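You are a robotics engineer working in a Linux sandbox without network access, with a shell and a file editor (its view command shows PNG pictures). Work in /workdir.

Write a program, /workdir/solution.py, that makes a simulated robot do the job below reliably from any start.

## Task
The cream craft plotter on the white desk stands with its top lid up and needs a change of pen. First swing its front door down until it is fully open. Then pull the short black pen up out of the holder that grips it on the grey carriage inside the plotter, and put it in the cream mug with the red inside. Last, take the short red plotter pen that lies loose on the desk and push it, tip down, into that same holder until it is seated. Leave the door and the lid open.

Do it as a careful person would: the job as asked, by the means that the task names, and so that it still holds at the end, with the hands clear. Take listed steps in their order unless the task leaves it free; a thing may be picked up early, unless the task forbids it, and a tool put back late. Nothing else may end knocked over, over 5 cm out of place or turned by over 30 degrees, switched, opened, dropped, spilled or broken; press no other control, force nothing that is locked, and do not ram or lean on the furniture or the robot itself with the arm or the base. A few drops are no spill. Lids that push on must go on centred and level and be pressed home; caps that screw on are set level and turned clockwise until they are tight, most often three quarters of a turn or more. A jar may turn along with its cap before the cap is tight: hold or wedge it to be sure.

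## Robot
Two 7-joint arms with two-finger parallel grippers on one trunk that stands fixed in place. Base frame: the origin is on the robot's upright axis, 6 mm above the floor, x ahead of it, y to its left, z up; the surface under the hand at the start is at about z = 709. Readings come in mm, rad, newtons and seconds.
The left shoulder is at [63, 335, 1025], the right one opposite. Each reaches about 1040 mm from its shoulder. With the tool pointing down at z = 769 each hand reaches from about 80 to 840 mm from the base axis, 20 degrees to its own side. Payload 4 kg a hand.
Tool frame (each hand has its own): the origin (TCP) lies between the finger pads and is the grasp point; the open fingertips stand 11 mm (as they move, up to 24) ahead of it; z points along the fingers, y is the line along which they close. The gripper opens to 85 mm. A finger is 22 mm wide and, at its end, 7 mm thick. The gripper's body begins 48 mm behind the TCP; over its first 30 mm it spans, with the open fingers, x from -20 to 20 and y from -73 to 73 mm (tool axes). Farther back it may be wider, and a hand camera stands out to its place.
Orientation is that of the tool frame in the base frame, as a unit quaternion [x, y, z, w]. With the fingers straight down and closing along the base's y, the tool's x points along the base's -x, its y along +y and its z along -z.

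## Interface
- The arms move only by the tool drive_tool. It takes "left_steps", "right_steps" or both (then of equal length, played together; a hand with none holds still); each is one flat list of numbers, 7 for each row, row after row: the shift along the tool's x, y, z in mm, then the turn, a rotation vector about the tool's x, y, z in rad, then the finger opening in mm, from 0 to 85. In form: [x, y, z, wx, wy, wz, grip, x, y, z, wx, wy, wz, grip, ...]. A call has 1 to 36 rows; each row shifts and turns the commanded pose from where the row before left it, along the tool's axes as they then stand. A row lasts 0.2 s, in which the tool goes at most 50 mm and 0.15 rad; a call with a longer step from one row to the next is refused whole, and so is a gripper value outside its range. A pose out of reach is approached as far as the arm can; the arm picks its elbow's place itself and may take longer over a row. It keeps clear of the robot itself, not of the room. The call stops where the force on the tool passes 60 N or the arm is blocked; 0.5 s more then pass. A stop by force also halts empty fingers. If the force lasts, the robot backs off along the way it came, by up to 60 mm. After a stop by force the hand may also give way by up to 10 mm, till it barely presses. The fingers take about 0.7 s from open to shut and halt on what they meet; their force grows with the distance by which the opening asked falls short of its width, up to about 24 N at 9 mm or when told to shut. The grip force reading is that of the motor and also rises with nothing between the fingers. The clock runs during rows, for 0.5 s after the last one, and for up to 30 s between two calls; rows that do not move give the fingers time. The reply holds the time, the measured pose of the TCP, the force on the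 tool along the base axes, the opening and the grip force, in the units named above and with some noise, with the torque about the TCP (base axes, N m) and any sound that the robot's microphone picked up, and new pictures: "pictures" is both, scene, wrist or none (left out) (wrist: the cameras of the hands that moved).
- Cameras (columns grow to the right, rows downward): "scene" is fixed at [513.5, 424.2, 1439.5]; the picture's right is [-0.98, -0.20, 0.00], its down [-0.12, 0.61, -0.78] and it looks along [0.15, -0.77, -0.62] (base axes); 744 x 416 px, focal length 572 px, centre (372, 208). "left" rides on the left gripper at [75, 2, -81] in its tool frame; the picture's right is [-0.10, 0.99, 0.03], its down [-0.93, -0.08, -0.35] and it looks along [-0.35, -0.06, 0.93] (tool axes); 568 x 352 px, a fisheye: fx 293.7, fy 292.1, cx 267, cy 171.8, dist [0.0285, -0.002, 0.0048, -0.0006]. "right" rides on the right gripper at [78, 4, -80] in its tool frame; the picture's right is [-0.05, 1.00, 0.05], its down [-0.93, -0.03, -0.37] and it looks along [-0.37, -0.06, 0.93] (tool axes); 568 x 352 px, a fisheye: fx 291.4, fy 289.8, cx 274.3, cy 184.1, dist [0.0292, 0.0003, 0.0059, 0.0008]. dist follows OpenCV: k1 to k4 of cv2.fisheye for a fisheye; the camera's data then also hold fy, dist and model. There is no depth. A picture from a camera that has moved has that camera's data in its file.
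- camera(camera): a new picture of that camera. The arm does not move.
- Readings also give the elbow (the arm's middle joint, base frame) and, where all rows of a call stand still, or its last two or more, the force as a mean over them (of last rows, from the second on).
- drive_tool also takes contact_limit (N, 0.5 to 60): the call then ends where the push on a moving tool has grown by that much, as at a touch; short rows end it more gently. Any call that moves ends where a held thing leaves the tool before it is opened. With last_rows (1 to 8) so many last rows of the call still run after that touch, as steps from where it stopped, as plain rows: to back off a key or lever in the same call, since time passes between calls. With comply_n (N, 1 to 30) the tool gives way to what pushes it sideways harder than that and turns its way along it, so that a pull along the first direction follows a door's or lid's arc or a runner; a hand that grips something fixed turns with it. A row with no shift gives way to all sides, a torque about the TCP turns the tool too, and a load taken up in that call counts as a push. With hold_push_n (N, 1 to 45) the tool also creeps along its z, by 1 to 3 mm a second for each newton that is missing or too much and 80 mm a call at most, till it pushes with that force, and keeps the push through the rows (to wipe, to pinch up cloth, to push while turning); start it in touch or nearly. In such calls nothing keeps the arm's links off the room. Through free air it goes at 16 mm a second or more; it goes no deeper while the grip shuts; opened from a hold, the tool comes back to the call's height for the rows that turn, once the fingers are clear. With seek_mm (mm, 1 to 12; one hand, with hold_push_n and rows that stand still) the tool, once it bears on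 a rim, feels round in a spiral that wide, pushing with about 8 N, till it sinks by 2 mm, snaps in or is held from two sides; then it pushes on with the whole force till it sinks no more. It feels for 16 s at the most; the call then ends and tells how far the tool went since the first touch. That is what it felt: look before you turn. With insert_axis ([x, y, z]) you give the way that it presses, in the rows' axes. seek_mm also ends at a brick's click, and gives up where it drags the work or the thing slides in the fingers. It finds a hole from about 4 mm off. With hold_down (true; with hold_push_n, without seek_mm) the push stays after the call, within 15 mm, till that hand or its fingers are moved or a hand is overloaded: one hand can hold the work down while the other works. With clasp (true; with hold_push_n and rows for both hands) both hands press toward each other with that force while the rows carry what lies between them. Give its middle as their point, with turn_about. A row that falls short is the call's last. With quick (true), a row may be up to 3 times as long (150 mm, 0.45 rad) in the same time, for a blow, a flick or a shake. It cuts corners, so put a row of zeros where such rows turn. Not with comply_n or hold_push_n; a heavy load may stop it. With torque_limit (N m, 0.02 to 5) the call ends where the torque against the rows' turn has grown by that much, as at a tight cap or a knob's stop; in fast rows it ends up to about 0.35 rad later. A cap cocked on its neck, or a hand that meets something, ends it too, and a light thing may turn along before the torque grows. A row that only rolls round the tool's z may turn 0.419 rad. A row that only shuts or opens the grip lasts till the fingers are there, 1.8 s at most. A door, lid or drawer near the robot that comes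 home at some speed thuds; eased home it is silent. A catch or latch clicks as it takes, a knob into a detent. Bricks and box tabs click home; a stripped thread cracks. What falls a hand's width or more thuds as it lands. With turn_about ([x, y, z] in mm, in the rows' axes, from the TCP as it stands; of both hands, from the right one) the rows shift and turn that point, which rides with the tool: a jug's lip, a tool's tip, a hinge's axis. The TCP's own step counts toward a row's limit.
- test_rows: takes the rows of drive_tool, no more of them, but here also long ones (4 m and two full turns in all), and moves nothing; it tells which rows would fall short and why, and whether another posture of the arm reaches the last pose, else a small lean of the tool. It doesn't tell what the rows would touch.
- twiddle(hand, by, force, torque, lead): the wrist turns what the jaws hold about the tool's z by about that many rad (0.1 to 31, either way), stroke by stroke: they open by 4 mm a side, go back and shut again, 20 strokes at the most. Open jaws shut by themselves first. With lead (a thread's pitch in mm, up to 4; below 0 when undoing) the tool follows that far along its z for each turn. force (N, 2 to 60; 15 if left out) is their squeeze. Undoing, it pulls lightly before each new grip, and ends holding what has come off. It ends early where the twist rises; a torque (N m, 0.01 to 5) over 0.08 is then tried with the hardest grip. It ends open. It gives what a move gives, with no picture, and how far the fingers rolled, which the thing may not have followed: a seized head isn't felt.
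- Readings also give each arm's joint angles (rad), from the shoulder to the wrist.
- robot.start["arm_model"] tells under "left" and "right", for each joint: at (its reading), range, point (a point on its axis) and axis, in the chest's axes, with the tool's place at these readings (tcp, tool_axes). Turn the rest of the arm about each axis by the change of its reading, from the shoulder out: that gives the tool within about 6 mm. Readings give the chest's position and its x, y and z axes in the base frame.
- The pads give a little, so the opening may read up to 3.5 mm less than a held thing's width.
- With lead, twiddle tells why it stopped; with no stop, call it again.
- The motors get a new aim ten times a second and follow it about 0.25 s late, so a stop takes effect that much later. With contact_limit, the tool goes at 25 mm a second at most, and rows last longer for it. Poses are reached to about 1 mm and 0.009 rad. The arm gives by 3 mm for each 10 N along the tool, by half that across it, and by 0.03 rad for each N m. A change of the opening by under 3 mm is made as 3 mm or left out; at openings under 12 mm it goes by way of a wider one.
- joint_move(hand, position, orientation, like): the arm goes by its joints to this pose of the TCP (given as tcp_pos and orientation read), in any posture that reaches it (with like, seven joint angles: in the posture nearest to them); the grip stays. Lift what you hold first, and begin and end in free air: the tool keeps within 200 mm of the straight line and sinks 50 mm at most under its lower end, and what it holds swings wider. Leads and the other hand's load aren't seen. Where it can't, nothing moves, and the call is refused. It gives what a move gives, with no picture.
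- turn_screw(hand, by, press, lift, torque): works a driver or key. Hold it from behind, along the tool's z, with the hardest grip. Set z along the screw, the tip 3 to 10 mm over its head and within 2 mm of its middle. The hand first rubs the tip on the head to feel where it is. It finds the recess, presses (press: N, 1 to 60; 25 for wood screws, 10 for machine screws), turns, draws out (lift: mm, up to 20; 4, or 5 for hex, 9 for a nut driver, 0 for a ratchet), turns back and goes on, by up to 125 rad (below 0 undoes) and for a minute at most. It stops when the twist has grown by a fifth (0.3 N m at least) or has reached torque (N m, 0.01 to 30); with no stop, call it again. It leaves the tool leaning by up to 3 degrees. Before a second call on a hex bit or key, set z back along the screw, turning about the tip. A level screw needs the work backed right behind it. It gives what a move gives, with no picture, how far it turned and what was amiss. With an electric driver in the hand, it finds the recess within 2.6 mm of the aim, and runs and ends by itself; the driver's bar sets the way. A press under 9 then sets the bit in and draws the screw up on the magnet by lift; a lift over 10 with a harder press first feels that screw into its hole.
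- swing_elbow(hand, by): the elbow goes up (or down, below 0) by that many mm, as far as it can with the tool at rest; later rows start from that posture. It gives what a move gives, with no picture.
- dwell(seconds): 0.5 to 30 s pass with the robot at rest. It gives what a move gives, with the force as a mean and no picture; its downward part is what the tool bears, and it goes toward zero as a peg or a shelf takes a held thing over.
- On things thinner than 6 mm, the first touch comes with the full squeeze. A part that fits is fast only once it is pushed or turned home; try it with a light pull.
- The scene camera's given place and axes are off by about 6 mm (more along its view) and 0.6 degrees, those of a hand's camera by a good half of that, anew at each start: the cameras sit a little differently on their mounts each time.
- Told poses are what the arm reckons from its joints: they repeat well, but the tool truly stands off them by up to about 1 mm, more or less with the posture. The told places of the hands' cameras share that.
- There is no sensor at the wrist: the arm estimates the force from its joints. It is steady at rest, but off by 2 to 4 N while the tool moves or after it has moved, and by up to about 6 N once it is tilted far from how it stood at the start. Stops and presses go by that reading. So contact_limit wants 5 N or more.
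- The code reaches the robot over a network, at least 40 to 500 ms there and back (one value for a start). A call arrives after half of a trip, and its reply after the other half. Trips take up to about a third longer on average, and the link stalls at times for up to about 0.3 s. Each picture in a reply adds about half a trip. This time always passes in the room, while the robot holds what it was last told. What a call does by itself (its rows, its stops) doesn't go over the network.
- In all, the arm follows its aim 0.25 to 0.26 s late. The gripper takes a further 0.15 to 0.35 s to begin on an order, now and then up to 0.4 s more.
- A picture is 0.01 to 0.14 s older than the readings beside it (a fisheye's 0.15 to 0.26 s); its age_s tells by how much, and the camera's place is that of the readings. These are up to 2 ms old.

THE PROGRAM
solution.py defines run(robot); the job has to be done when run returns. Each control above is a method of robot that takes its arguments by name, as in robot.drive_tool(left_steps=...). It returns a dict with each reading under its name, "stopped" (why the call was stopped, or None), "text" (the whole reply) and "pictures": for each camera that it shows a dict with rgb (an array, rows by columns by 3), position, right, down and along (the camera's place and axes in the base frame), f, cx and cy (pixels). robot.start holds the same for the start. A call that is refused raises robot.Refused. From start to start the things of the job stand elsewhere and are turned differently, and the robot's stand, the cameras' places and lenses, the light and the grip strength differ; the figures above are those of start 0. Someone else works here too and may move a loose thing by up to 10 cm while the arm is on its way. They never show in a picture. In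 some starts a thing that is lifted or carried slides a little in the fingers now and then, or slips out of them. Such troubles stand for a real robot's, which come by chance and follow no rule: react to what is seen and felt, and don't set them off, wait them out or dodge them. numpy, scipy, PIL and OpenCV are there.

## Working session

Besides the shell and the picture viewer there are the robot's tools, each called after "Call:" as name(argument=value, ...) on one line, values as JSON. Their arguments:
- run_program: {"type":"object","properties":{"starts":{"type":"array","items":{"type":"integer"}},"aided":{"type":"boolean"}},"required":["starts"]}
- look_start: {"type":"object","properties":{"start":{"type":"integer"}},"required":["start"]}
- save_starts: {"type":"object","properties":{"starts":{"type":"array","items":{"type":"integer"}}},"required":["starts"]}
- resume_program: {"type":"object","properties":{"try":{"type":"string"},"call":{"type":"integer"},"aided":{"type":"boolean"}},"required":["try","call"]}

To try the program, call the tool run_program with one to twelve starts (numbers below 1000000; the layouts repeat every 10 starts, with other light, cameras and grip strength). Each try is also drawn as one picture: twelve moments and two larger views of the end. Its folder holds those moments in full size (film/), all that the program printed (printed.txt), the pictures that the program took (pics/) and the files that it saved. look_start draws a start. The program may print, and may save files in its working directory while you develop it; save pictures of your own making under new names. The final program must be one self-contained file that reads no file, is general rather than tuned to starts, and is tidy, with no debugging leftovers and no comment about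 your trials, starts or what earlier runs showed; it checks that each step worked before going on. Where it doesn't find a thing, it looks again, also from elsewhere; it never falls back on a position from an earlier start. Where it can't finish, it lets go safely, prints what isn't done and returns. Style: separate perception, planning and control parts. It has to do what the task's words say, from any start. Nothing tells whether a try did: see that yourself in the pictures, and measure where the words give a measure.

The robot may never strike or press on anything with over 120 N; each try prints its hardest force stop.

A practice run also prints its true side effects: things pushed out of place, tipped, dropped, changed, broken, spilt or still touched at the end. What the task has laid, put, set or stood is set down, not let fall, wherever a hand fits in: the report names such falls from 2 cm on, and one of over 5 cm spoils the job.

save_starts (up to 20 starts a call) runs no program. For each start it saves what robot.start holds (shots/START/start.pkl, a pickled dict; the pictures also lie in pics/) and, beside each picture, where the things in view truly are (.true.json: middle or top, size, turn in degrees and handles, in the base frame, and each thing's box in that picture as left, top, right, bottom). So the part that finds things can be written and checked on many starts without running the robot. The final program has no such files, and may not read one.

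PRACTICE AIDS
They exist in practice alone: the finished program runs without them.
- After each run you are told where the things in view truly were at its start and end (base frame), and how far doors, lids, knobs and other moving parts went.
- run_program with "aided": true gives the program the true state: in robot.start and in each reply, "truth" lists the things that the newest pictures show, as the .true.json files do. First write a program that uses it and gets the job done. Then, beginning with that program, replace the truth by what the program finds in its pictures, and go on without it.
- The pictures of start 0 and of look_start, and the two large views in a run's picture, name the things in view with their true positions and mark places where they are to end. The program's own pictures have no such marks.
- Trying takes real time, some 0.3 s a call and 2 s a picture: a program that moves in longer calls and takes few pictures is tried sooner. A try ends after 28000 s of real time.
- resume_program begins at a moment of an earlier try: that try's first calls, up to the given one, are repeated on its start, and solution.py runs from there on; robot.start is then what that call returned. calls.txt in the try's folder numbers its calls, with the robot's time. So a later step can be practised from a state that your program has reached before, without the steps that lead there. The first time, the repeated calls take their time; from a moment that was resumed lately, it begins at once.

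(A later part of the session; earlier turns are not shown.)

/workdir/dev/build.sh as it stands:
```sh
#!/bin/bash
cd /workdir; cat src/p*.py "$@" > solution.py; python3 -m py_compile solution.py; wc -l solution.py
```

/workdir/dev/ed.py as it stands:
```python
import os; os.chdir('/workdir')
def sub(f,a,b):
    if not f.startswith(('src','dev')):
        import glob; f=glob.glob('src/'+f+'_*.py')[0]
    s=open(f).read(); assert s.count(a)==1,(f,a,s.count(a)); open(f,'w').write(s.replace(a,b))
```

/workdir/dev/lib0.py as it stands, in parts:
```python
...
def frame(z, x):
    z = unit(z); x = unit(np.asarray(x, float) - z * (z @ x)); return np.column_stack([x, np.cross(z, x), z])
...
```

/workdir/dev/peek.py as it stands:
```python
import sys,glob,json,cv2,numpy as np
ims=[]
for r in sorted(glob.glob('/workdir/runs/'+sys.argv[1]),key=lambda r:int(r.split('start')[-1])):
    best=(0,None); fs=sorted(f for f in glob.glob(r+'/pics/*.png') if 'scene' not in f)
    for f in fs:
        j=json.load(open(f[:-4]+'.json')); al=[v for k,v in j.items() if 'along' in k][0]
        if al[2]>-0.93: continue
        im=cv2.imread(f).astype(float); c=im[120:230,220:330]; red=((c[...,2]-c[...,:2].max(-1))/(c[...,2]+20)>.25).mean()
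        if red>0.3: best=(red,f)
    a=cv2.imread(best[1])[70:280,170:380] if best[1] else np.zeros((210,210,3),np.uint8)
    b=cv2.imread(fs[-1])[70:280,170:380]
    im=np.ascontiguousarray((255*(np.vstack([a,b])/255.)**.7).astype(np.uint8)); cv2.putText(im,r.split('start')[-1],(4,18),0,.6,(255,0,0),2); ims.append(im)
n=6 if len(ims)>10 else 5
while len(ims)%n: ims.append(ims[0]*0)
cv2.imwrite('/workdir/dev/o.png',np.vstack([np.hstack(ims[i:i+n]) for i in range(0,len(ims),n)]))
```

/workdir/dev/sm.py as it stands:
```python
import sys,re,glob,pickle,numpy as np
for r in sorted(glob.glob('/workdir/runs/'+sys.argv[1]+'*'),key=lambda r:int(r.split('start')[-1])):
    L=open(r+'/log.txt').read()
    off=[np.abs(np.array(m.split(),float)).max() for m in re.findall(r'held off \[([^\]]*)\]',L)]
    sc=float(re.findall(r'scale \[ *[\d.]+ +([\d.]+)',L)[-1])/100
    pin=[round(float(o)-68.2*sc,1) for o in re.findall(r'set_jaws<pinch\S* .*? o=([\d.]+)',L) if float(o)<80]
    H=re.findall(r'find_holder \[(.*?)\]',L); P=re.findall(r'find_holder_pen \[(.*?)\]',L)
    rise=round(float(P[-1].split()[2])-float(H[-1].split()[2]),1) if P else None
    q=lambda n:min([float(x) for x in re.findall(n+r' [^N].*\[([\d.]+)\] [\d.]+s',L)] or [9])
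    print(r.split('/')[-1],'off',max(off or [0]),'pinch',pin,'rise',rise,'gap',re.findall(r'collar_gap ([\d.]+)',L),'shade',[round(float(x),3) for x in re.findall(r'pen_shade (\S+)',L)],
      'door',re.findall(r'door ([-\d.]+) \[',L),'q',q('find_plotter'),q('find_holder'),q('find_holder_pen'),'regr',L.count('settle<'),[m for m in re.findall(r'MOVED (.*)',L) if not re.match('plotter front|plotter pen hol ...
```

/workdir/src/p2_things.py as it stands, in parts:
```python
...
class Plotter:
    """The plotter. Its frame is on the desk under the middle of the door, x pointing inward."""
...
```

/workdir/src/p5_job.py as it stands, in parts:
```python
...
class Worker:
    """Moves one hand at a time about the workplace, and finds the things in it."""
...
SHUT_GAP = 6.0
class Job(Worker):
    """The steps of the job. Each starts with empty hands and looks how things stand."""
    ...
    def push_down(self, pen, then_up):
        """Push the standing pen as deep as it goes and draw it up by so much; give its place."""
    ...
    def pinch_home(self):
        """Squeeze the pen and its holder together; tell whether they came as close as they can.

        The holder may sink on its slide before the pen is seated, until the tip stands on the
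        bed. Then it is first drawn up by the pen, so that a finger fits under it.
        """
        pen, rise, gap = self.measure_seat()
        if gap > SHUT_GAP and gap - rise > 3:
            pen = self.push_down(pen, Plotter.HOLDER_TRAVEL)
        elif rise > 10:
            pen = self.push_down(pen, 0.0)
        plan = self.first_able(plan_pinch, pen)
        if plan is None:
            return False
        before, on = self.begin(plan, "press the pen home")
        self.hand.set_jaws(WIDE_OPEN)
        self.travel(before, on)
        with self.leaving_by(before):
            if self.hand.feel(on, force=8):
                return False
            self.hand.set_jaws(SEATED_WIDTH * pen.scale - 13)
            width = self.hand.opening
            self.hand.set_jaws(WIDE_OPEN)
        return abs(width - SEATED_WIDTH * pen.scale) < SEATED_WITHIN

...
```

```bash
cd /workdir && sed -n '/INJECTED/,$p' runs/038_start43/log.txt | grep -v "take_route\|raise_elbow\| pic " | cut -c1-165 | sed 's/ ez=.*q=[-0-9. ]*//' 
```

```text
   INJECTED DROP at [843.5 -14.5 872.3]
#130 t=218 r _dropping<move<insert_red_pen p=[  44.1 -124.4  149. ] F=[2 4 2] o=24.7!! held off [-24.6   0.7   0. ] tilt 3 vs
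#131 t=220 r _dropping<move<insert_red_pen p=[  44.1 -124.4  149.1] F=[2 4 2] o=0.0!! held off [-24.7   0.8   0. ] tilt 3 vs 
#132 t=221 r _dropping<move<insert_red_pen p=[  43.9 -124.2  149.8] F=[2 4 3] o=0.0
#133 t=223 r _dropping<move<insert_red_pen p=[-21.6 -99.8 163.1] F=[2 4 2] o=0.0
#134 t=224 r _dropping<move<insert_red_pen p=[ -21.7 -100.1  164. ] F=[4 3 3] o=0.0
#135 t=226 r _dropping<regroup<recover p=[ -22.  -101.1  200.2] F=[1 4 2] o=0.0
#136 t=231 r _dropping<regroup<recover p=[-245.2   32.   279.5] F=[2 2 2] o=0.0
#137 t=234 r settle<regroup<recover p=[-244.9   33.3  280.1] F=[1 0 2] o=0.0
#138 t=236 r _dropping<set_jaws<inspect_holder p=[-244.8   33.3  280.3] F=[1 0 2] o=85.2
    find_plotter [794.7 108.6 723.6] yaw 2.7 scale [101.  100.8 100.7] door 88.0 [1.0] 2.0s
    find_holder [861.3 -19.3 792.3] [0.81] 0.8s
    find_holder_pen [861.3 -19.3 818. ] dir [  -0.   -0. -100.] s 1.008 [0.93] 0.2s
    find_holder [861.3 -19.4 792.4] [0.8] 0.8s
    find_holder_pen [861.3 -19.4 818.1] dir [  -0.   -0. -100.] s 1.008 [0.95] 0.2s
    collar_gap 26.75 [] 0.0s
#165 t=276 r _dropping<set_jaws<push_down p=[ -46.  -117.6   83.6] F=[2 4 4] o=22.3
#168 t=281 r _dropping<feel<push_down p=[  48.5 -126.5  142.5] F=[1 2 1] o=22.3
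#169 t=283 r _dropping<set_jaws<grasp p=[  48.2 -126.3  142.3] F=[1 2 2] o=10.8
   MOVED plotter pen holder [862.0, -20.0, 777.0] [862.0, -20.0, 772.0]
#170 t=284 r _dropping<press<push_down p=[  48.3 -126.2  136.7] F=[2 3 3] o=10.8!! held off [ 1.5 -0.5 -0.5] tilt 2 vs 0
#171 t=286 r _dropping<press<push_down p=[  49.1 -126.2  134. ] F=[1 3 7] o=10.8!! held off [ 1.2 -0.4 -0.2] tilt 3 vs 0
#172 t=287 r _dropping<press<push_down p=[  49.5 -126.5  132. ] F=[1 3 9] o=10.8!! held off [ 0.8 -0.4 -0.8] tilt 3 vs 1
#173 t=288 r _dropping<press<push_down p=[  49.4 -126.2  125.7] F=[ 2  2 10] o=10.8!! held off [ 1.  -0.3 -0.9] tilt 3 vs 1
#174 t=289 r _dropping<press<push_down p=[  49.6 -126.1  120.1] F=[2 1 9] o=10.8!! held off [ 0.6 -0.1 -0.8] tilt 3 vs 1
#175 t=290 r _dropping<press<push_down p=[  49.2 -126.3  114. ] F=[2 1 8] o=10.8!! held off [ 0.9 -0.4 -0.6] tilt 3 vs 1
#176 t=291 r _dropping<press<push_down p=[  49.5 -126.   109.9] F=[1 3 9] o=10.8!! held off [ 0.9  0.  -0.7] tilt 3 vs 1
#177 t=292 r _dropping<press<push_down p=[  47.9 -125.9  110. ] F=[2 3 4] o=10.8!! held off [ 0.9 -0.  -0.7] tilt 3 vs 0
#178 t=293 r _dropping<feel<push_down p=[  48.  -125.9  110. ] F=[1 3 3] o=10.8!! held off [ 0.9 -0.  -0.8] tilt 2 vs 0
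#179 t=295 r _dropping<set_jaws<release p=[  47.9 -125.9  109.6] F=[1 3 2] o=16.8
#180 t=297 r _dropping<move<push_down p=[   9.5 -111.8  186.2] F=[1 2 2] o=16.8
    plan_pinch cost 0.8 arm y -335 [] 0.0s
#181 t=300 r _dropping<set_jaws<pinch_home p=[   9.7 -112.1  186.1] F=[1 2 2] o=85.2
#184 t=307 r _dropping<feel<pinch_home p=[  53.2 -128.5   73.4] F=[2 4 2] o=85.2
   MOVED plotter slider [863.0, -43.0, 794.0] [872.0, -43.0, 794.0]
   MOVED plotter pen holder [862.0, -19.0, 769.0] [871.0, -20.0, 769.0]
#185 t=309 r _dropping<set_jaws<pinch_home p=[  54.1 -124.5   80.5] F=[1 5 6] o=56.9
#186 t=311 r _dropping<set_jaws<pinch_home p=[  53.9 -124.4   80.8] F=[2 3 1] o=85.2
#187 t=313 r _dropping<move<pinch_home p=[   3.4 -107.3   92. ] F=[2 2 1] o=85.2
#188 t=314 r _dropping<move<pinch_home p=[   3.8 -104.2   99.3] F=[2 3 2] o=85.2
    find_holder [869.7 -18.9 792.4] [0.76] 0.8s
    find_holder_pen [869.7 -18.8 784.4] dir [  -0.   -0. -100.] s 1.008 [0.89] 0.3s
    collar_gap 2.5 [] 0.0s
    plan_pinch cost 1.0 arm y -335 [] 0.0s
#203 t=337 r _dropping<feel<pinch_home p=[  61.2 -128.4   73.3] F=[2 3 1] o=85.2
   MOVED plotter slider [871.0, -43.0, 794.0] [879.0, -43.0, 794.0]
   MOVED plotter pen holder [870.0, -20.0, 769.0] [878.0, -19.0, 769.0]
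#204 t=339 r _dropping<set_jaws<pinch_home p=[  61.4 -126.1   79.7] F=[0 4 8] o=56.9
#205 t=341 r _dropping<set_jaws<pinch_home p=[  61.4 -126.1   79.4] F=[2 3 2] o=85.2
#206 t=343 r _dropping<move<pinch_home p=[   8.8 -111.3   92. ] F=[1 3 2] o=85.2
#207 t=344 r _dropping<move<pinch_home p=[   9.4 -109.1   98.4] F=[2 3 2] o=85.2
    find_holder [877.3 -18.6 792.1] [0.67] 0.8s
    find_holder_pen [877.3 -18.5 783.7] dir [  -0.   -0. -100.] s 1.008 [0.92] 0.2s
    collar_gap 2.5 [] 0.0s
#218 t=358 r _dropping<set_jaws<push_down p=[ -37.  -117.9   83.2] F=[2 4 4] o=22.1
#222 t=364 r _dropping<feel<push_down p=[  61.9 -124.7  101.1] F=[1 4 3] o=22.1
#223 t=366 r _dropping<set_jaws<grasp p=[  61.8 -124.8  101.1] F=[1 3 3] o=10.3
#224 t=368 r _dropping<press<push_down p=[  61.8 -124.8  101.1] F=[1 3 3] o=10.3!! held off [ 2.2 -0.4 -0.8] tilt 3 vs 0
#225 t=369 r _dropping<feel<push_down p=[  61.8 -124.8  101.1] F=[2 3 3] o=10.3!! held off [ 2.2 -0.4 -0.8] tilt 3 vs 0
#226 t=370 r _dropping<set_jaws<release p=[  61.8 -124.9  101.2] F=[2 2 3] o=16.8
#227 t=372 r _dropping<move<push_down p=[  14.5 -107.9  125.3] F=[2 2 2] o=16.8
#228 t=374 r _dropping<set_jaws<inspect_holder p=[  14.6 -108.3  124.9] F=[2 3 2] o=84.7
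    find_holder [876.1 -17.4 792.9] [0.68] 0.9s
    find_holder_pen [876.2 -17.4 784.7] dir [  -0.   -0. -100.] s 1.008 [0.95] 0.2s
    collar_gap 1.75 [] 0.0s
```

```bash
cd /workdir && python3 - <<'EOF'
exec(open('/workdir/dev/ed.py').read())
sub('p5','''        if gap > SHUT_GAP and gap - rise > 3:
            pen = self.push_down(pen, Plotter.HOLDER_TRAVEL)
        elif rise > 10:
            pen = self.push_down(pen, 0.0)
''','''        sunk = rise < (gap - 3 if gap > SHUT_GAP else -5)
        if sunk or rise > 10:
            pen = self.push_down(pen, Plotter.HOLDER_TRAVEL)
''')
EOF
dev/build.sh dev/hooks.py dev/x.py; grep -c "find_leaning_pen \[" runs/038*/log.txt
```

```text
2115 solution.py
runs/038_start41/log.txt:0
runs/038_start43/log.txt:0
runs/038_start44/log.txt:0
runs/038_start51/log.txt:1
runs/038_start77/log.txt:0
```

Call:
run_program(starts=[43,67], aided=true)

```text
start 43: the program ran to its end; ended at 364 s after 216 calls; force stops 0; side effects: none; picture: runs/039_start43/film.png
truly, at the start (base frame, mm): plotter front door middle [796.0, 108.0, 790.0], turned to 0.0 degrees (shut 0.0, open 88.0); plotter pen middle [863.0, -20.0, 792.0], turned -88.0 degrees; heart mug middle [635.0, -191.0, 768.0], turned -132.0 degrees; plotter pen middle [445.0, -250.0, 730.0], turned 4.0 degrees; pen holder top [863.0, -20.0, 751.0], turned -88.0 degrees
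truly, at the end (base frame, mm): plotter front door middle [747.0, 106.0, 743.0], turned to 88.0 degrees (shut 0.0, open 88.0); heart mug middle [635.0, -191.0, 768.0], turned -132.0 degrees; plotter pen middle [863.0, -19.0, 792.0], turned -102.0 degrees; pen holder top [863.0, -20.0, 751.0], turned -88.0 degrees; glasses case flap middle [411.0, -500.0, 761.0], turned to -0.0 degrees (shut 0.0, open 140.0); glasses case middle [412.0, -493.0, 742.0], turned -94.0 degrees; receipt middle [359.0, -385.0, 723.0], its own corners [[357.0, -328.0, 723.0], [313.0, -419.0, 722.0], [362.0, -442.0, 722.0], [405.0, -351.0, 722.0]], 100% lying open; birthday coupon middle [382.0, -386.0, 723.0], its own corners [[381.0, -322.0, 722.0], [326.0, -415.0, 723.0], [384.0, -449.0, 722.0], [439.0, -356.0, 722.0]], 100% lying open; envelope middle [276.0, -529.0, 730.0], its own corners [[242.0, -449.0, 730.0], [216.0, -591.0, 730.0], [310.0, -608.0, 730.0], [336.0, -467.0, 730.0]], 100% lying open; store flyer middle [354.0, -357.0, 722.0], its own corners [[369.0, -276.0, 722.0], [277.0, -387.0, 722.0], [340.0, -439.0, 722.0], [431.0, -327.0, 722.0]], 100% lying open; padded mailer middle [271.0, -526.0, 726.0]; gift tag middle [380.0, -584.0, 722.0], turned -98.0 degrees; candle lid middle [602.0, -545.0, 799.0], turned -150.0 degrees; headphone cord middle [501.0, -364.0, 724.0]; headphone jack plug middle [521.0, -458.0, 725.0], turned -108.0 degrees; mint box middle [518.0, -508.0, 728.0], turned -56.0 degrees
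truly, parts that move: plotter front door turns from 0 (shut) to 88 (open) degrees: 0 at the start, 0 to 88 on the way, 88 at the end; glasses case flap turns from 0 (shut) to 140 (open) degrees: -0 at the start, -0 to -0 on the way, -0 at the end; plotter lid turns from 0 (shut) to 92 (open) degrees: 92 at the start, 92 to 92 on the way, 92 at the end; plotter power key slides from 0 (shut) to 2 (open) mm: -0 at the start, -0 to -0 on the way, -0 at the end; plotter heart key slides from 0 (shut) to 2 (open) mm: -0 at the start, -0 to -0 on the way, -0 at the end; plotter pen holder slides from 0 (shut) to 9 (open) mm: -0 at the start, -0 to 8.6 on the way, -0 at the end; plotter slider slides from -34 (shut) to 34 (open) mm: 0 at the start, -1.3 to 1.9 on the way, 0.7 at the end; plotter star key slides from 0 (shut) to 2 (open) mm: -0 at the start, -0 to -0 on the way, -0 at the end
injected drop ('insert_red_pen', 2, 1.0)
Trouble: the pen slipped out of the fingers.
The pen is changed.

start 67: the program ran to its end; ended at 370 s after 217 calls; force stops 0; side effects: none; picture: runs/039_start67/film.png
truly, at the start (base frame, mm): plotter front door middle [809.0, 187.0, 772.0], turned to 0.0 degrees (shut 0.0, open 88.0); plotter pen middle [883.0, 66.0, 774.0], turned -84.0 degrees; heart mug middle [611.0, -120.0, 756.0], turned 12.0 degrees; plotter pen middle [501.0, -255.0, 713.0], turned 6.0 degrees; pen holder top [883.0, 66.0, 733.0], turned -84.0 degrees; headphone cord middle [549.0, -297.0, 707.0]; headphones middle [657.0, -288.0, 717.0], turned -88.0 degrees; store flyer middle [404.0, -299.0, 705.0], its own corners [[413.0, -217.0, 705.0], [329.0, -333.0, 705.0], [395.0, -380.0, 705.0], [478.0, -265.0, 705.0]], 100% lying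 open; birthday coupon middle [433.0, -325.0, 706.0], its own corners [[428.0, -263.0, 705.0], [380.0, -357.0, 706.0], [439.0, -387.0, 705.0], [487.0, -293.0, 705.0]], 100% lying open; receipt middle [410.0, -326.0, 706.0], its own corners [[404.0, -270.0, 706.0], [367.0, -362.0, 705.0], [417.0, -382.0, 705.0], [454.0, -289.0, 705.0]], 100% lying open; glasses case flap middle [469.0, -436.0, 744.0], turned to -0.0 degrees (shut 0.0, open 140.0); headphone jack plug middle [575.0, -387.0, 708.0], turned -104.0 degrees; candle lid middle [659.0, -468.0, 782.0], turned -146.0 degrees; glasses case middle [469.0, -429.0, 725.0], turned -90.0 degrees; mint box middle [575.0, -437.0, 711.0], turned -52.0 degrees; plotter star key middle [863.0, -47.0, 835.0], slid to -0.0 (shut 0.0, open 2.0)
truly, at the end (base frame, mm): plotter front door middle [760.0, 182.0, 725.0], turned to 88.0 degrees (shut 0.0, open 88.0); plotter pen middle [593.0, -116.0, 719.0], turned -108.0 degrees; heart mug middle [611.0, -120.0, 756.0], turned 12.0 degrees; plotter pen middle [884.0, 66.0, 774.0], turned 17.0 degrees; pen holder top [884.0, 66.0, 733.0], turned -84.0 degrees; glasses case flap middle [469.0, -436.0, 744.0], turned to -0.0 degrees (shut 0.0, open 140.0); envelope middle [338.0, -473.0, 713.0], its own corners [[299.0, -396.0, 713.0], [282.0, -538.0, 713.0], [376.0, -549.0, 713.0], [393.0, -408.0, 713.0]], 100% lying open; padded mailer middle [333.0, -470.0, 709.0]; glasses case middle [469.0, -429.0, 725.0], turned -90.0 degrees; receipt middle [410.0, -326.0, 706.0], its own corners [[404.0, -270.0, 706.0], [367.0, -362.0, 705.0], [417.0, -382.0, 705.0], [454.0, -289.0, 705.0]], 100% lying open; gift tag middle [444.0, -520.0, 705.0], turned -94.0 degrees
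truly, parts that move: plotter front door turns from 0 (shut) to 88 (open) degrees: 0 at the start, 0 to 88 on the way, 88 at the end; glasses case flap turns from 0 (shut) to 140 (open) degrees: -0 at the start, -0 to -0 on the way, -0 at the end; plotter star key slides from 0 (shut) to 2 (open) mm: -0 at the start, -0 to -0 on the way, -0 at the end; plotter power key slides from 0 (shut) to 2 (open) mm: -0 at the start, -0 to -0 on the way, -0 at the end; plotter heart key slides from 0 (shut) to 2 (open) mm: -0 at the start, -0 to -0 on the way, -0 at the end; plotter lid turns from 0 (shut) to 92 (open) degrees: 92 at the start, 92 to 92 on the way, 92 at the end; plotter pen holder slides from 0 (shut) to 9 (open) mm: -0 at the start, -0 to 8.5 on the way, 0 at the end; plotter slider slides from -33 (shut) to 33 (open) mm: 0 at the start, -0.2 to 2.2 on the way, 1.6 at the end
injected drop ('pull_out', 1, 1.0)
Trouble: the pen slipped out of the fingers.
The pen is changed.
```

```bash
cd /workdir && cp dev/x.py dev/x_drop.py && cat > dev/x.py <<'EOF'

import os as _os
_K = int(_os.getcwd().split('start')[-1]) % 3
_D = np.array([[-85.0, 25, 0], [20, -88, 0], [70, -50, 0]][_K])
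_po = Job.pull_out
def _po2(self, pen, delivery):
    _po(self, pen, delivery)
    self.scene.mug = replace(self.scene.mug, mouth=self.scene.mug.mouth + self.scene.plotter.frame.R @ _D); print('mug belief shifted', _D)
Job.pull_out = _po2
_lp = Worker.locate_pen; _L = [0]
def _lp2(self, ink):
    pen = _lp(self, ink); _L[0] += 1
    if _L[0] == 1:
        pen = replace(pen, middle=pen.middle + self.scene.plotter.frame.R @ [-50, -65, 0]); self.pen_place = pen.middle; print('pen belief shifted')
    return pen
Worker.locate_pen = _lp2
EOF
dev/build.sh dev/hooks.py dev/x.py
```

```text
2105 solution.py
```

Call:
run_program(starts=[63,64,62], aided=true)

```text
start 63: the program ran to its end; ended at 453 s after 290 calls; force stops 0; side effects: none; picture: runs/040_start63/film.png
truly, at the start (base frame, mm): plotter front door middle [796.0, 108.0, 790.0], turned to 0.0 degrees (shut 0.0, open 88.0); plotter pen middle [863.0, -20.0, 792.0], turned -88.0 degrees; heart mug middle [635.0, -191.0, 768.0], turned -132.0 degrees; plotter pen middle [444.0, -249.0, 730.0], turned 3.0 degrees; headphone cord middle [501.0, -364.0, 724.0]; headphones middle [614.0, -362.0, 735.0], turned -92.0 degrees; birthday coupon middle [382.0, -386.0, 723.0], its own corners [[381.0, -322.0, 722.0], [326.0, -415.0, 723.0], [384.0, -449.0, 722.0], [439.0, -356.0, 722.0]], 100% lying open; store flyer middle [354.0, -357.0, 722.0], its own corners [[369.0, -276.0, 722.0], [277.0, -387.0, 722.0], [340.0, -439.0, 722.0], [431.0, -327.0, 722.0]], 100% lying open; receipt middle [359.0, -385.0, 723.0], its own corners [[357.0, -328.0, 723.0], [313.0, -419.0, 722.0], [362.0, -442.0, 722.0], [405.0, -351.0, 722.0]], 100% lying open; glasses case flap middle [411.0, -500.0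, 761.0], turned to -0.0 degrees (shut 0.0, open 140.0); headphone jack plug middle [521.0, -458.0, 725.0], turned -108.0 degrees; candle lid middle [602.0, -545.0, 799.0], turned -150.0 degrees; glasses case middle [412.0, -493.0, 742.0], turned -94.0 degrees; mint box middle [518.0, -508.0, 728.0], turned -56.0 degrees; sea postcard middle [692.0, -404.0, 722.0], turned -80.0 degrees; jar candle middle [602.0, -545.0, 762.0], turned -150.0 degrees
truly, at the end (base frame, mm): plotter front door middle [747.0, 106.0, 743.0], turned to 88.0 degrees (shut 0.0, open 88.0); plotter pen middle [649.0, -175.0, 735.0], turned -141.0 degrees; heart mug middle [635.0, -191.0, 768.0], turned -132.0 degrees; plotter pen middle [862.0, -19.0, 792.0], turned -83.0 degrees; pen holder top [863.0, -20.0, 751.0], turned -88.0 degrees; glasses case flap middle [411.0, -500.0, 761.0], turned to -0.0 degrees (shut 0.0, open 140.0); glasses case middle [412.0, -493.0, 742.0], turned -94.0 degrees; receipt middle [359.0, -385.0, 723.0], its own corners [[357.0, -328.0, 723.0], [313.0, -419.0, 722.0], [362.0, -442.0, 722.0], [405.0, -351.0, 722.0]], 100% lying open; birthday coupon middle [382.0, -386.0, 723.0], its own corners [[381.0, -322.0, 722.0], [326.0, -415.0, 723.0], [384.0, -449.0, 722.0], [439.0, -356.0, 722.0]], 100% lying open; envelope middle [276.0, -529.0, 730.0], its own corners [[242.0, -449.0, 730.0], [216.0, -591.0, 730.0], [310.0, -608.0, 730.0], [336.0, -467.0, 730.0]], 100% lying open; store flyer middle [354.0, -357.0, 722.0], its own corners [[369.0, -276.0, 722.0], [277.0, -387.0, 722.0], [340.0, -439.0, 722.0], [431.0, -327.0, 722.0]], 100% lying open; padded mailer middle [271.0, -526.0, 726.0]; gift tag middle [380.0, -584.0, 722.0], turned -98.0 degrees;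 candle lid middle [602.0, -545.0, 799.0], turned -150.0 degrees; headphone cord middle [501.0, -364.0, 724.0]; headphone jack plug middle [521.0, -458.0, 725.0], turned -108.0 degrees
truly, parts that move: plotter front door turns from 0 (shut) to 88 (open) degrees: 0 at the start, 0 to 88 on the way, 88 at the end; glasses case flap turns from 0 (shut) to 140 (open) degrees: -0 at the start, -0 to -0 on the way, -0 at the end; plotter lid turns from 0 (shut) to 92 (open) degrees: 92 at the start, 92 to 92 on the way, 92 at the end; plotter power key slides from 0 (shut) to 2 (open) mm: -0 at the start, -0 to -0 on the way, -0 at the end; plotter heart key slides from 0 (shut) to 2 (open) mm: -0 at the start, -0 to -0 on the way, -0 at the end; plotter slider slides from -34 (shut) to 34 (open) mm: 0 at the start, -1.8 to 0.3 on the way, 0.1 at the end; plotter star key slides from 0 (shut) to 2 (open) mm: -0 at the start, -0 to -0 on the way, -0 at the end; plotter carriage slides from 0 (shut) to 279 (open) mm: 0 at the start, 0 to 0.6 on the way, 0 at the end
mug belief shifted [-85.  25.   0.]
pen belief shifted
Trouble: the red pen is no longer where it was.
Trouble: the red pen has shifted in the fingers.
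The pen is changed.

start 64: the program ran to its end; ended at 377 s after 224 calls; force stops 0; side effects: none; picture: runs/040_start64/film.png
truly, at the start (base frame, mm): plotter front door middle [898.0, 70.0, 776.0], turned to 0.0 degrees (shut 0.0, open 88.0); plotter pen middle [951.0, -62.0, 778.0], turned -93.0 degrees; heart mug middle [725.0, -191.0, 760.0], turned 153.0 degrees; plotter pen middle [516.0, -245.0, 716.0], turned 1.0 degrees; pen holder top [951.0, -62.0, 737.0], turned -93.0 degrees; store flyer middle [418.0, -343.0, 709.0], its own corners [[441.0, -264.0, 709.0], [340.0, -364.0, 709.0], [396.0, -422.0, 709.0], [497.0, -322.0, 709.0]], 100% lying open; receipt middle [421.0, -371.0, 709.0], its own corners [[424.0, -314.0, 709.0], [372.0, -399.0, 709.0], [418.0, -427.0, 709.0], [469.0, -342.0, 709.0]], 100% lying open; birthday coupon middle [444.0, -371.0, 710.0], its own corners [[448.0, -308.0, 709.0], [386.0, -394.0, 710.0], [439.0, -433.0, 709.0], [501.0, -347.0, 709.0]], 100% lying open; glasses case flap middle [461.0, -489.0, 750.0], turned to -0.0 degrees (shut 0.0, open 140.0); headphone cord middle [562.0, -364.0, 710.0]
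truly, at the end (base frame, mm): plotter front door middle [849.0, 73.0, 729.0], turned to 88.0 degrees (shut 0.0, open 88.0); heart mug middle [725.0, -191.0, 760.0], turned 153.0 degrees; plotter pen middle [952.0, -62.0, 778.0], turned -90.0 degrees; pen holder top [953.0, -62.0, 737.0], turned -93.0 degrees; glasses case flap middle [461.0, -489.0, 750.0], turned to -0.0 degrees (shut 0.0, open 140.0); envelope middle [325.0, -504.0, 717.0], its own corners [[299.0, -422.0, 717.0], [259.0, -559.0, 716.0], [350.0, -585.0, 717.0], [390.0, -449.0, 717.0]], 100% lying open; padded mailer middle [320.0, -501.0, 712.0]; glasses case middle [462.0, -482.0, 730.0], turned -99.0 degrees; receipt middle [421.0, -371.0, 709.0], its own corners [[424.0, -314.0, 709.0], [372.0, -399.0, 709.0], [418.0, -427.0, 709.0], [469.0, -342.0, 709.0]], 100% lying open; store flyer middle [418.0, -343.0, 709.0], its own corners [[441.0, -264.0, 709.0], [340.0, -364.0, 709.0], [396.0, -422.0, 709.0], [497.0, -322.0, 709.0]], 100% lying open; birthday coupon middle [444.0, -371.0, 710.0], its own corners [[448.0, -308.0, 709.0], [386.0, -394.0, 710.0], [439.0, -433.0, 709.0], [501.0, -347.0, 709.0]], 100% lying open
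truly, parts that move: plotter front door turns from 0 (shut) to 88 (open) degrees: 0 at the start, 0 to 88 on the way, 88 at the end; glasses case flap turns from 0 (shut) to 140 (open) degrees: -0 at the start, -0 to -0 on the way, -0 at the end; plotter lid turns from 0 (shut) to 92 (open) degrees: 92 at the start, 92 to 92 on the way, 92 at the end; plotter power key slides from 0 (shut) to 2 (open) mm: -0 at the start, -0 to -0 on the way, -0 at the end; plotter pen holder slides from 0 (shut) to 9 (open) mm: -0 at the start, -0 to 8.5 on the way, 0 at the end; plotter heart key slides from 0 (shut) to 2 (open) mm: -0 at the start, -0 to -0 on the way, -0 at the end; plotter slider slides from -33 (shut) to 33 (open) mm: 0 at the start, -1.2 to 2 on the way, 1.8 at the end; plotter star key slides from 0 (shut) to 2 (open) mm: -0 at the start, -0 to -0 on the way, -0 at the end
mug belief shifted [ 20 -88   0]
pen belief shifted
Trouble: the red pen is no longer where it was.
The pen is changed.

start 62: the program ran to its end; ended at 394 s after 253 calls; force stops 0; side effects: none; picture: runs/040_start62/film.png
truly, at the start (base frame, mm): plotter front door middle [822.0, 279.0, 797.0], turned to 0.0 degrees (shut 0.0, open 88.0); plotter pen middle [956.0, 220.0, 799.0], turned -49.0 degrees; heart mug middle [843.0, -91.0, 781.0], turned 43.0 degrees; plotter pen middle [821.0, -276.0, 736.0], turned 41.0 degrees; pen holder top [956.0, 220.0, 757.0], turned -49.0 degrees; padded floral pouch middle [332.0, 627.0, 758.0]; stiff dust cover middle [571.0, 670.0, 881.0], turned -49.0 degrees; spiral coloring book middle [333.0, 626.0, 738.0], turned -57.0 degrees; drawing pad middle [333.0, 623.0, 730.0], turned -56.0 degrees; sewing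 machine middle [576.0, 690.0, 875.0], turned -49.0 degrees; charging cable plug middle [503.0, 623.0, 731.0], turned 41.0 degrees; tablet cover middle [469.0, 445.0, 739.0], turned to -0.0 degrees (shut 0.0, open 150.0); tablet middle [469.0, 445.0, 732.0], turned -53.0 degrees
truly, at the end (base frame, mm): plotter front door middle [784.0, 246.0, 749.0], turned to 88.0 degrees (shut 0.0, open 88.0); heart mug middle [843.0, -91.0, 781.0], turned 43.0 degrees; plotter pen middle [957.0, 221.0, 799.0], turned 38.0 degrees; pen holder top [958.0, 221.0, 757.0], turned -49.0 degrees; stiff dust cover middle [571.0, 670.0, 881.0], turned -49.0 degrees; tablet cover middle [469.0, 445.0, 739.0], turned to -0.0 degrees (shut 0.0, open 150.0); tablet middle [469.0, 445.0, 732.0], turned -53.0 degrees
truly, parts that move: plotter front door turns from 0 (shut) to 88 (open) degrees: 0 at the start, 0 to 88 on the way, 88 at the end; tablet cover turns from 0 (shut) to 150 (open) degrees: -0 at the start, -0 to -0 on the way, -0 at the end; plotter lid turns from 0 (shut) to 92 (open) degrees: 92 at the start, 92 to 92 on the way, 92 at the end; plotter power key slides from 0 (shut) to 2 (open) mm: -0 at the start, -0 to -0 on the way, -0 at the end; plotter pen holder slides from 0 (shut) to 9 (open) mm: -0 at the start, -0 to 8.8 on the way, 0.2 at the end; plotter slider slides from -34 (shut) to 34 (open) mm: 0 at the start, -0.9 to 3 on the way, 2.7 at the end; plotter heart key slides from 0 (shut) to 2 (open) mm: -0 at the start, -0 to -0 on the way, -0 at the end; plotter star key slides from 0 (shut) to 2 (open) mm: -0 at the start, -0 to -0 on the way, -0 at the end
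mug belief shifted [ 70 -50   0]
pen belief shifted
Trouble: the red pen is no longer where it was.
The pen is changed.
```

```bash
cd /workdir && python3 dev/sm.py 040 | cut -c1-260; grep -E "red_extent|held off" runs/040_start63/log.txt | sed 's/ F=.*!! held/ held/' | sed -n '/red_extent/,$p' | head -16 | cut -c1-170; python3 dev/peek.py '040*'; dev/build.sh; awk 'length>100' solution.py | wc -l; python3 -m pyflakes solution.py 2>&1 | head; grep -n -i -E "\bopen\(|pickle|truth|dev hooks|inject|start [0-9]" solution.py; sed -n 1,40p solution.py
```

```text
040_start62 off 2.2 pinch [-0.4] rise -2.7 gap ['16.75', '3.75'] shade [0.114] door ['-0.2', '87.7', '87.6'] q 0.99 0.79 0.89 regr 1 ['plotter slider [971.0, 201.0, 801.0] [974.0, 204.0, 801.0]']
040_start63 off 3.1 pinch [-0.9] rise -2.7 gap ['11.75', '2.5'] shade [0.112] door ['-0.1', '87.8', '88.1', '88.5'] q 0.99 0.78 0.85 regr 4 []
040_start64 off 2.4 pinch [-1.0] rise -1.7 gap ['14.75', '2.5'] shade [0.215] door ['-0.2', '88.3', '89.0'] q 0.96 0.78 0.79 regr 1 []
    red_extent [-44.8  36.2] [] 0.0s
#157 t=237 r move<pick_up<bring p=[-369.  -311.5   85.8] held off [ 0.2 -0.8 -0.2] tilt 95 vs 95
#164 t=242 r regroup<travel<insert_red_pen p=[-368.4 -311.1  199.7] held off [-0.3 -0.5 -0.3] tilt 95 vs 95
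#165 t=250 r regroup<travel<insert_red_pen p=[-238.    17.5  280.3] held off [ 0.3 -0.2  0. ] tilt 70 vs 71
#166 t=254 r turn_joints<settle<regroup p=[-166.  -216.1  726.9] held off [-0.7 -0.6  0.7] tilt 75 vs 75
#167 t=261 r turn_joints<settle<regroup p=[-179.6  -34.9  763.9] held off [-0.8 -0.3  1. ] tilt 116 vs 115
#169 t=266 r move<take_route<travel p=[ -25.6 -100.2  162.9] held off [-1.3  0.4 -1.2] tilt 1 vs 0
#170 t=266 r move<take_route<travel p=[-23.4 -99.1 163.6] held off [-2.2 -0.5 -1. ] tilt 0 vs 0
#171 t=271 r raise_elbow<travel<insert_red_pen p=[-23.1 -99.5 164.3] held off [-1.9  0.3 -1.1] tilt 0 vs 0
#172 t=273 r move<insert_red_pen<seat_red_pen p=[  42.1 -123.   147.3] held off [-1.8  0.6 -0.9] tilt 1 vs 0
#173 t=274 r move<insert_red_pen<seat_red_pen p=[  42.4 -123.   148.2] held off [-1.8  0.6 -1.4] tilt 0 vs 0
    red_extent [-41.8  47. ] [] 0.0s
#175 t=275 r move<insert_red_pen<seat_red_pen p=[  43.2 -123.1  148. ] held off [-1.6  0.6 -1.3] tilt 0 vs 0
#176 t=277 r move<insert_red_pen<seat_red_pen p=[-23.5 -99.2 164.4] held off [-1.9  0.5 -1.3] tilt 1 vs 0
#177 t=278 r move<insert_red_pen<seat_red_pen p=[-23.3 -98.8 162.4] held off [-1.9  0.  -0.6] tilt 1 vs 0
#179 t=284 r move<take_route<travel p=[-217.4  -55.9   86.3] held off [-3.1 -0.7 -1.7] tilt 95 vs 95
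2023 solution.py
0
python3.13: No module named pyflakes
"""Change the pen of a craft plotter with a two-armed robot.

The parts are: geometry, perception, planning, control and the job itself.
Lengths are in mm, angles in rad and forces in N, in the base frame unless said otherwise.
"""
import contextlib
import copy
import functools
import itertools
from dataclasses import dataclass, replace

import cv2
import numpy as np
from scipy.optimize import least_squares
from scipy.spatial import ConvexHull
from scipy.spatial.transform import Rotation

# ======================================================================================
# Geometry
# ======================================================================================

DEG = np.pi / 180
UP = np.array([0.0, 0.0, 1.0])


class Failure(Exception):
    """A step of the job can't be done."""


def required(thing, name):
    if thing is None:
        raise Failure(f"{name} wasn't found")
    return thing


def unit(v):
    v = np.asarray(v, float)
    return v / (np.linalg.norm(v, axis=-1, keepdims=True) + 1e-12)
```

View /workdir/dev/o.png

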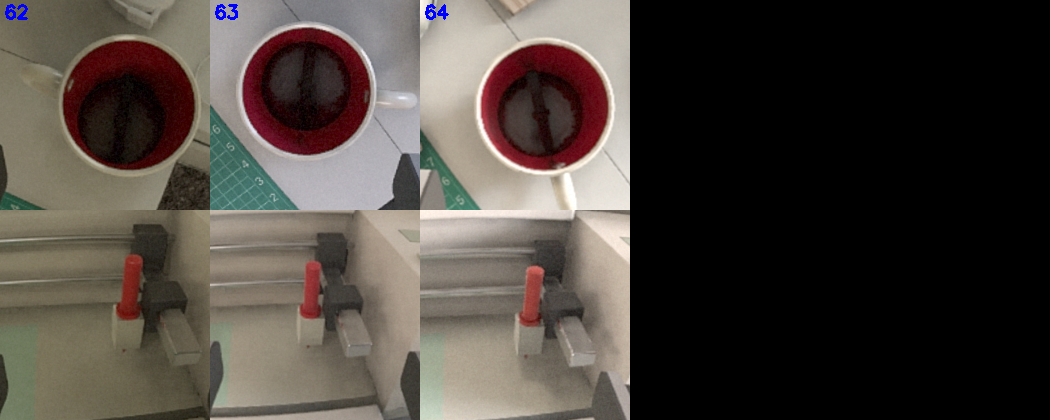

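```bash
cd /workdir; cp solution.py dev/cand_041.py; tail -12 solution.py
```

```text
        return False


def run(robot):
    job = Job(robot)
    steps = [(job.survey, "finding the plotter and the mug"),
             (job.open_door, "opening the door"),
             (job.stow_black_pen, "putting the black pen in the mug"),
             (job.seat_red_pen, "seating the red pen in the holder")]
    undone = [name for _, name in itertools.dropwhile(lambda one: job.attempt(one[0]), steps)]
    job.attempt(job.withdraw)
    print(f"Not done: {', '.join(undone)}." if undone else "The pen is changed.")
```

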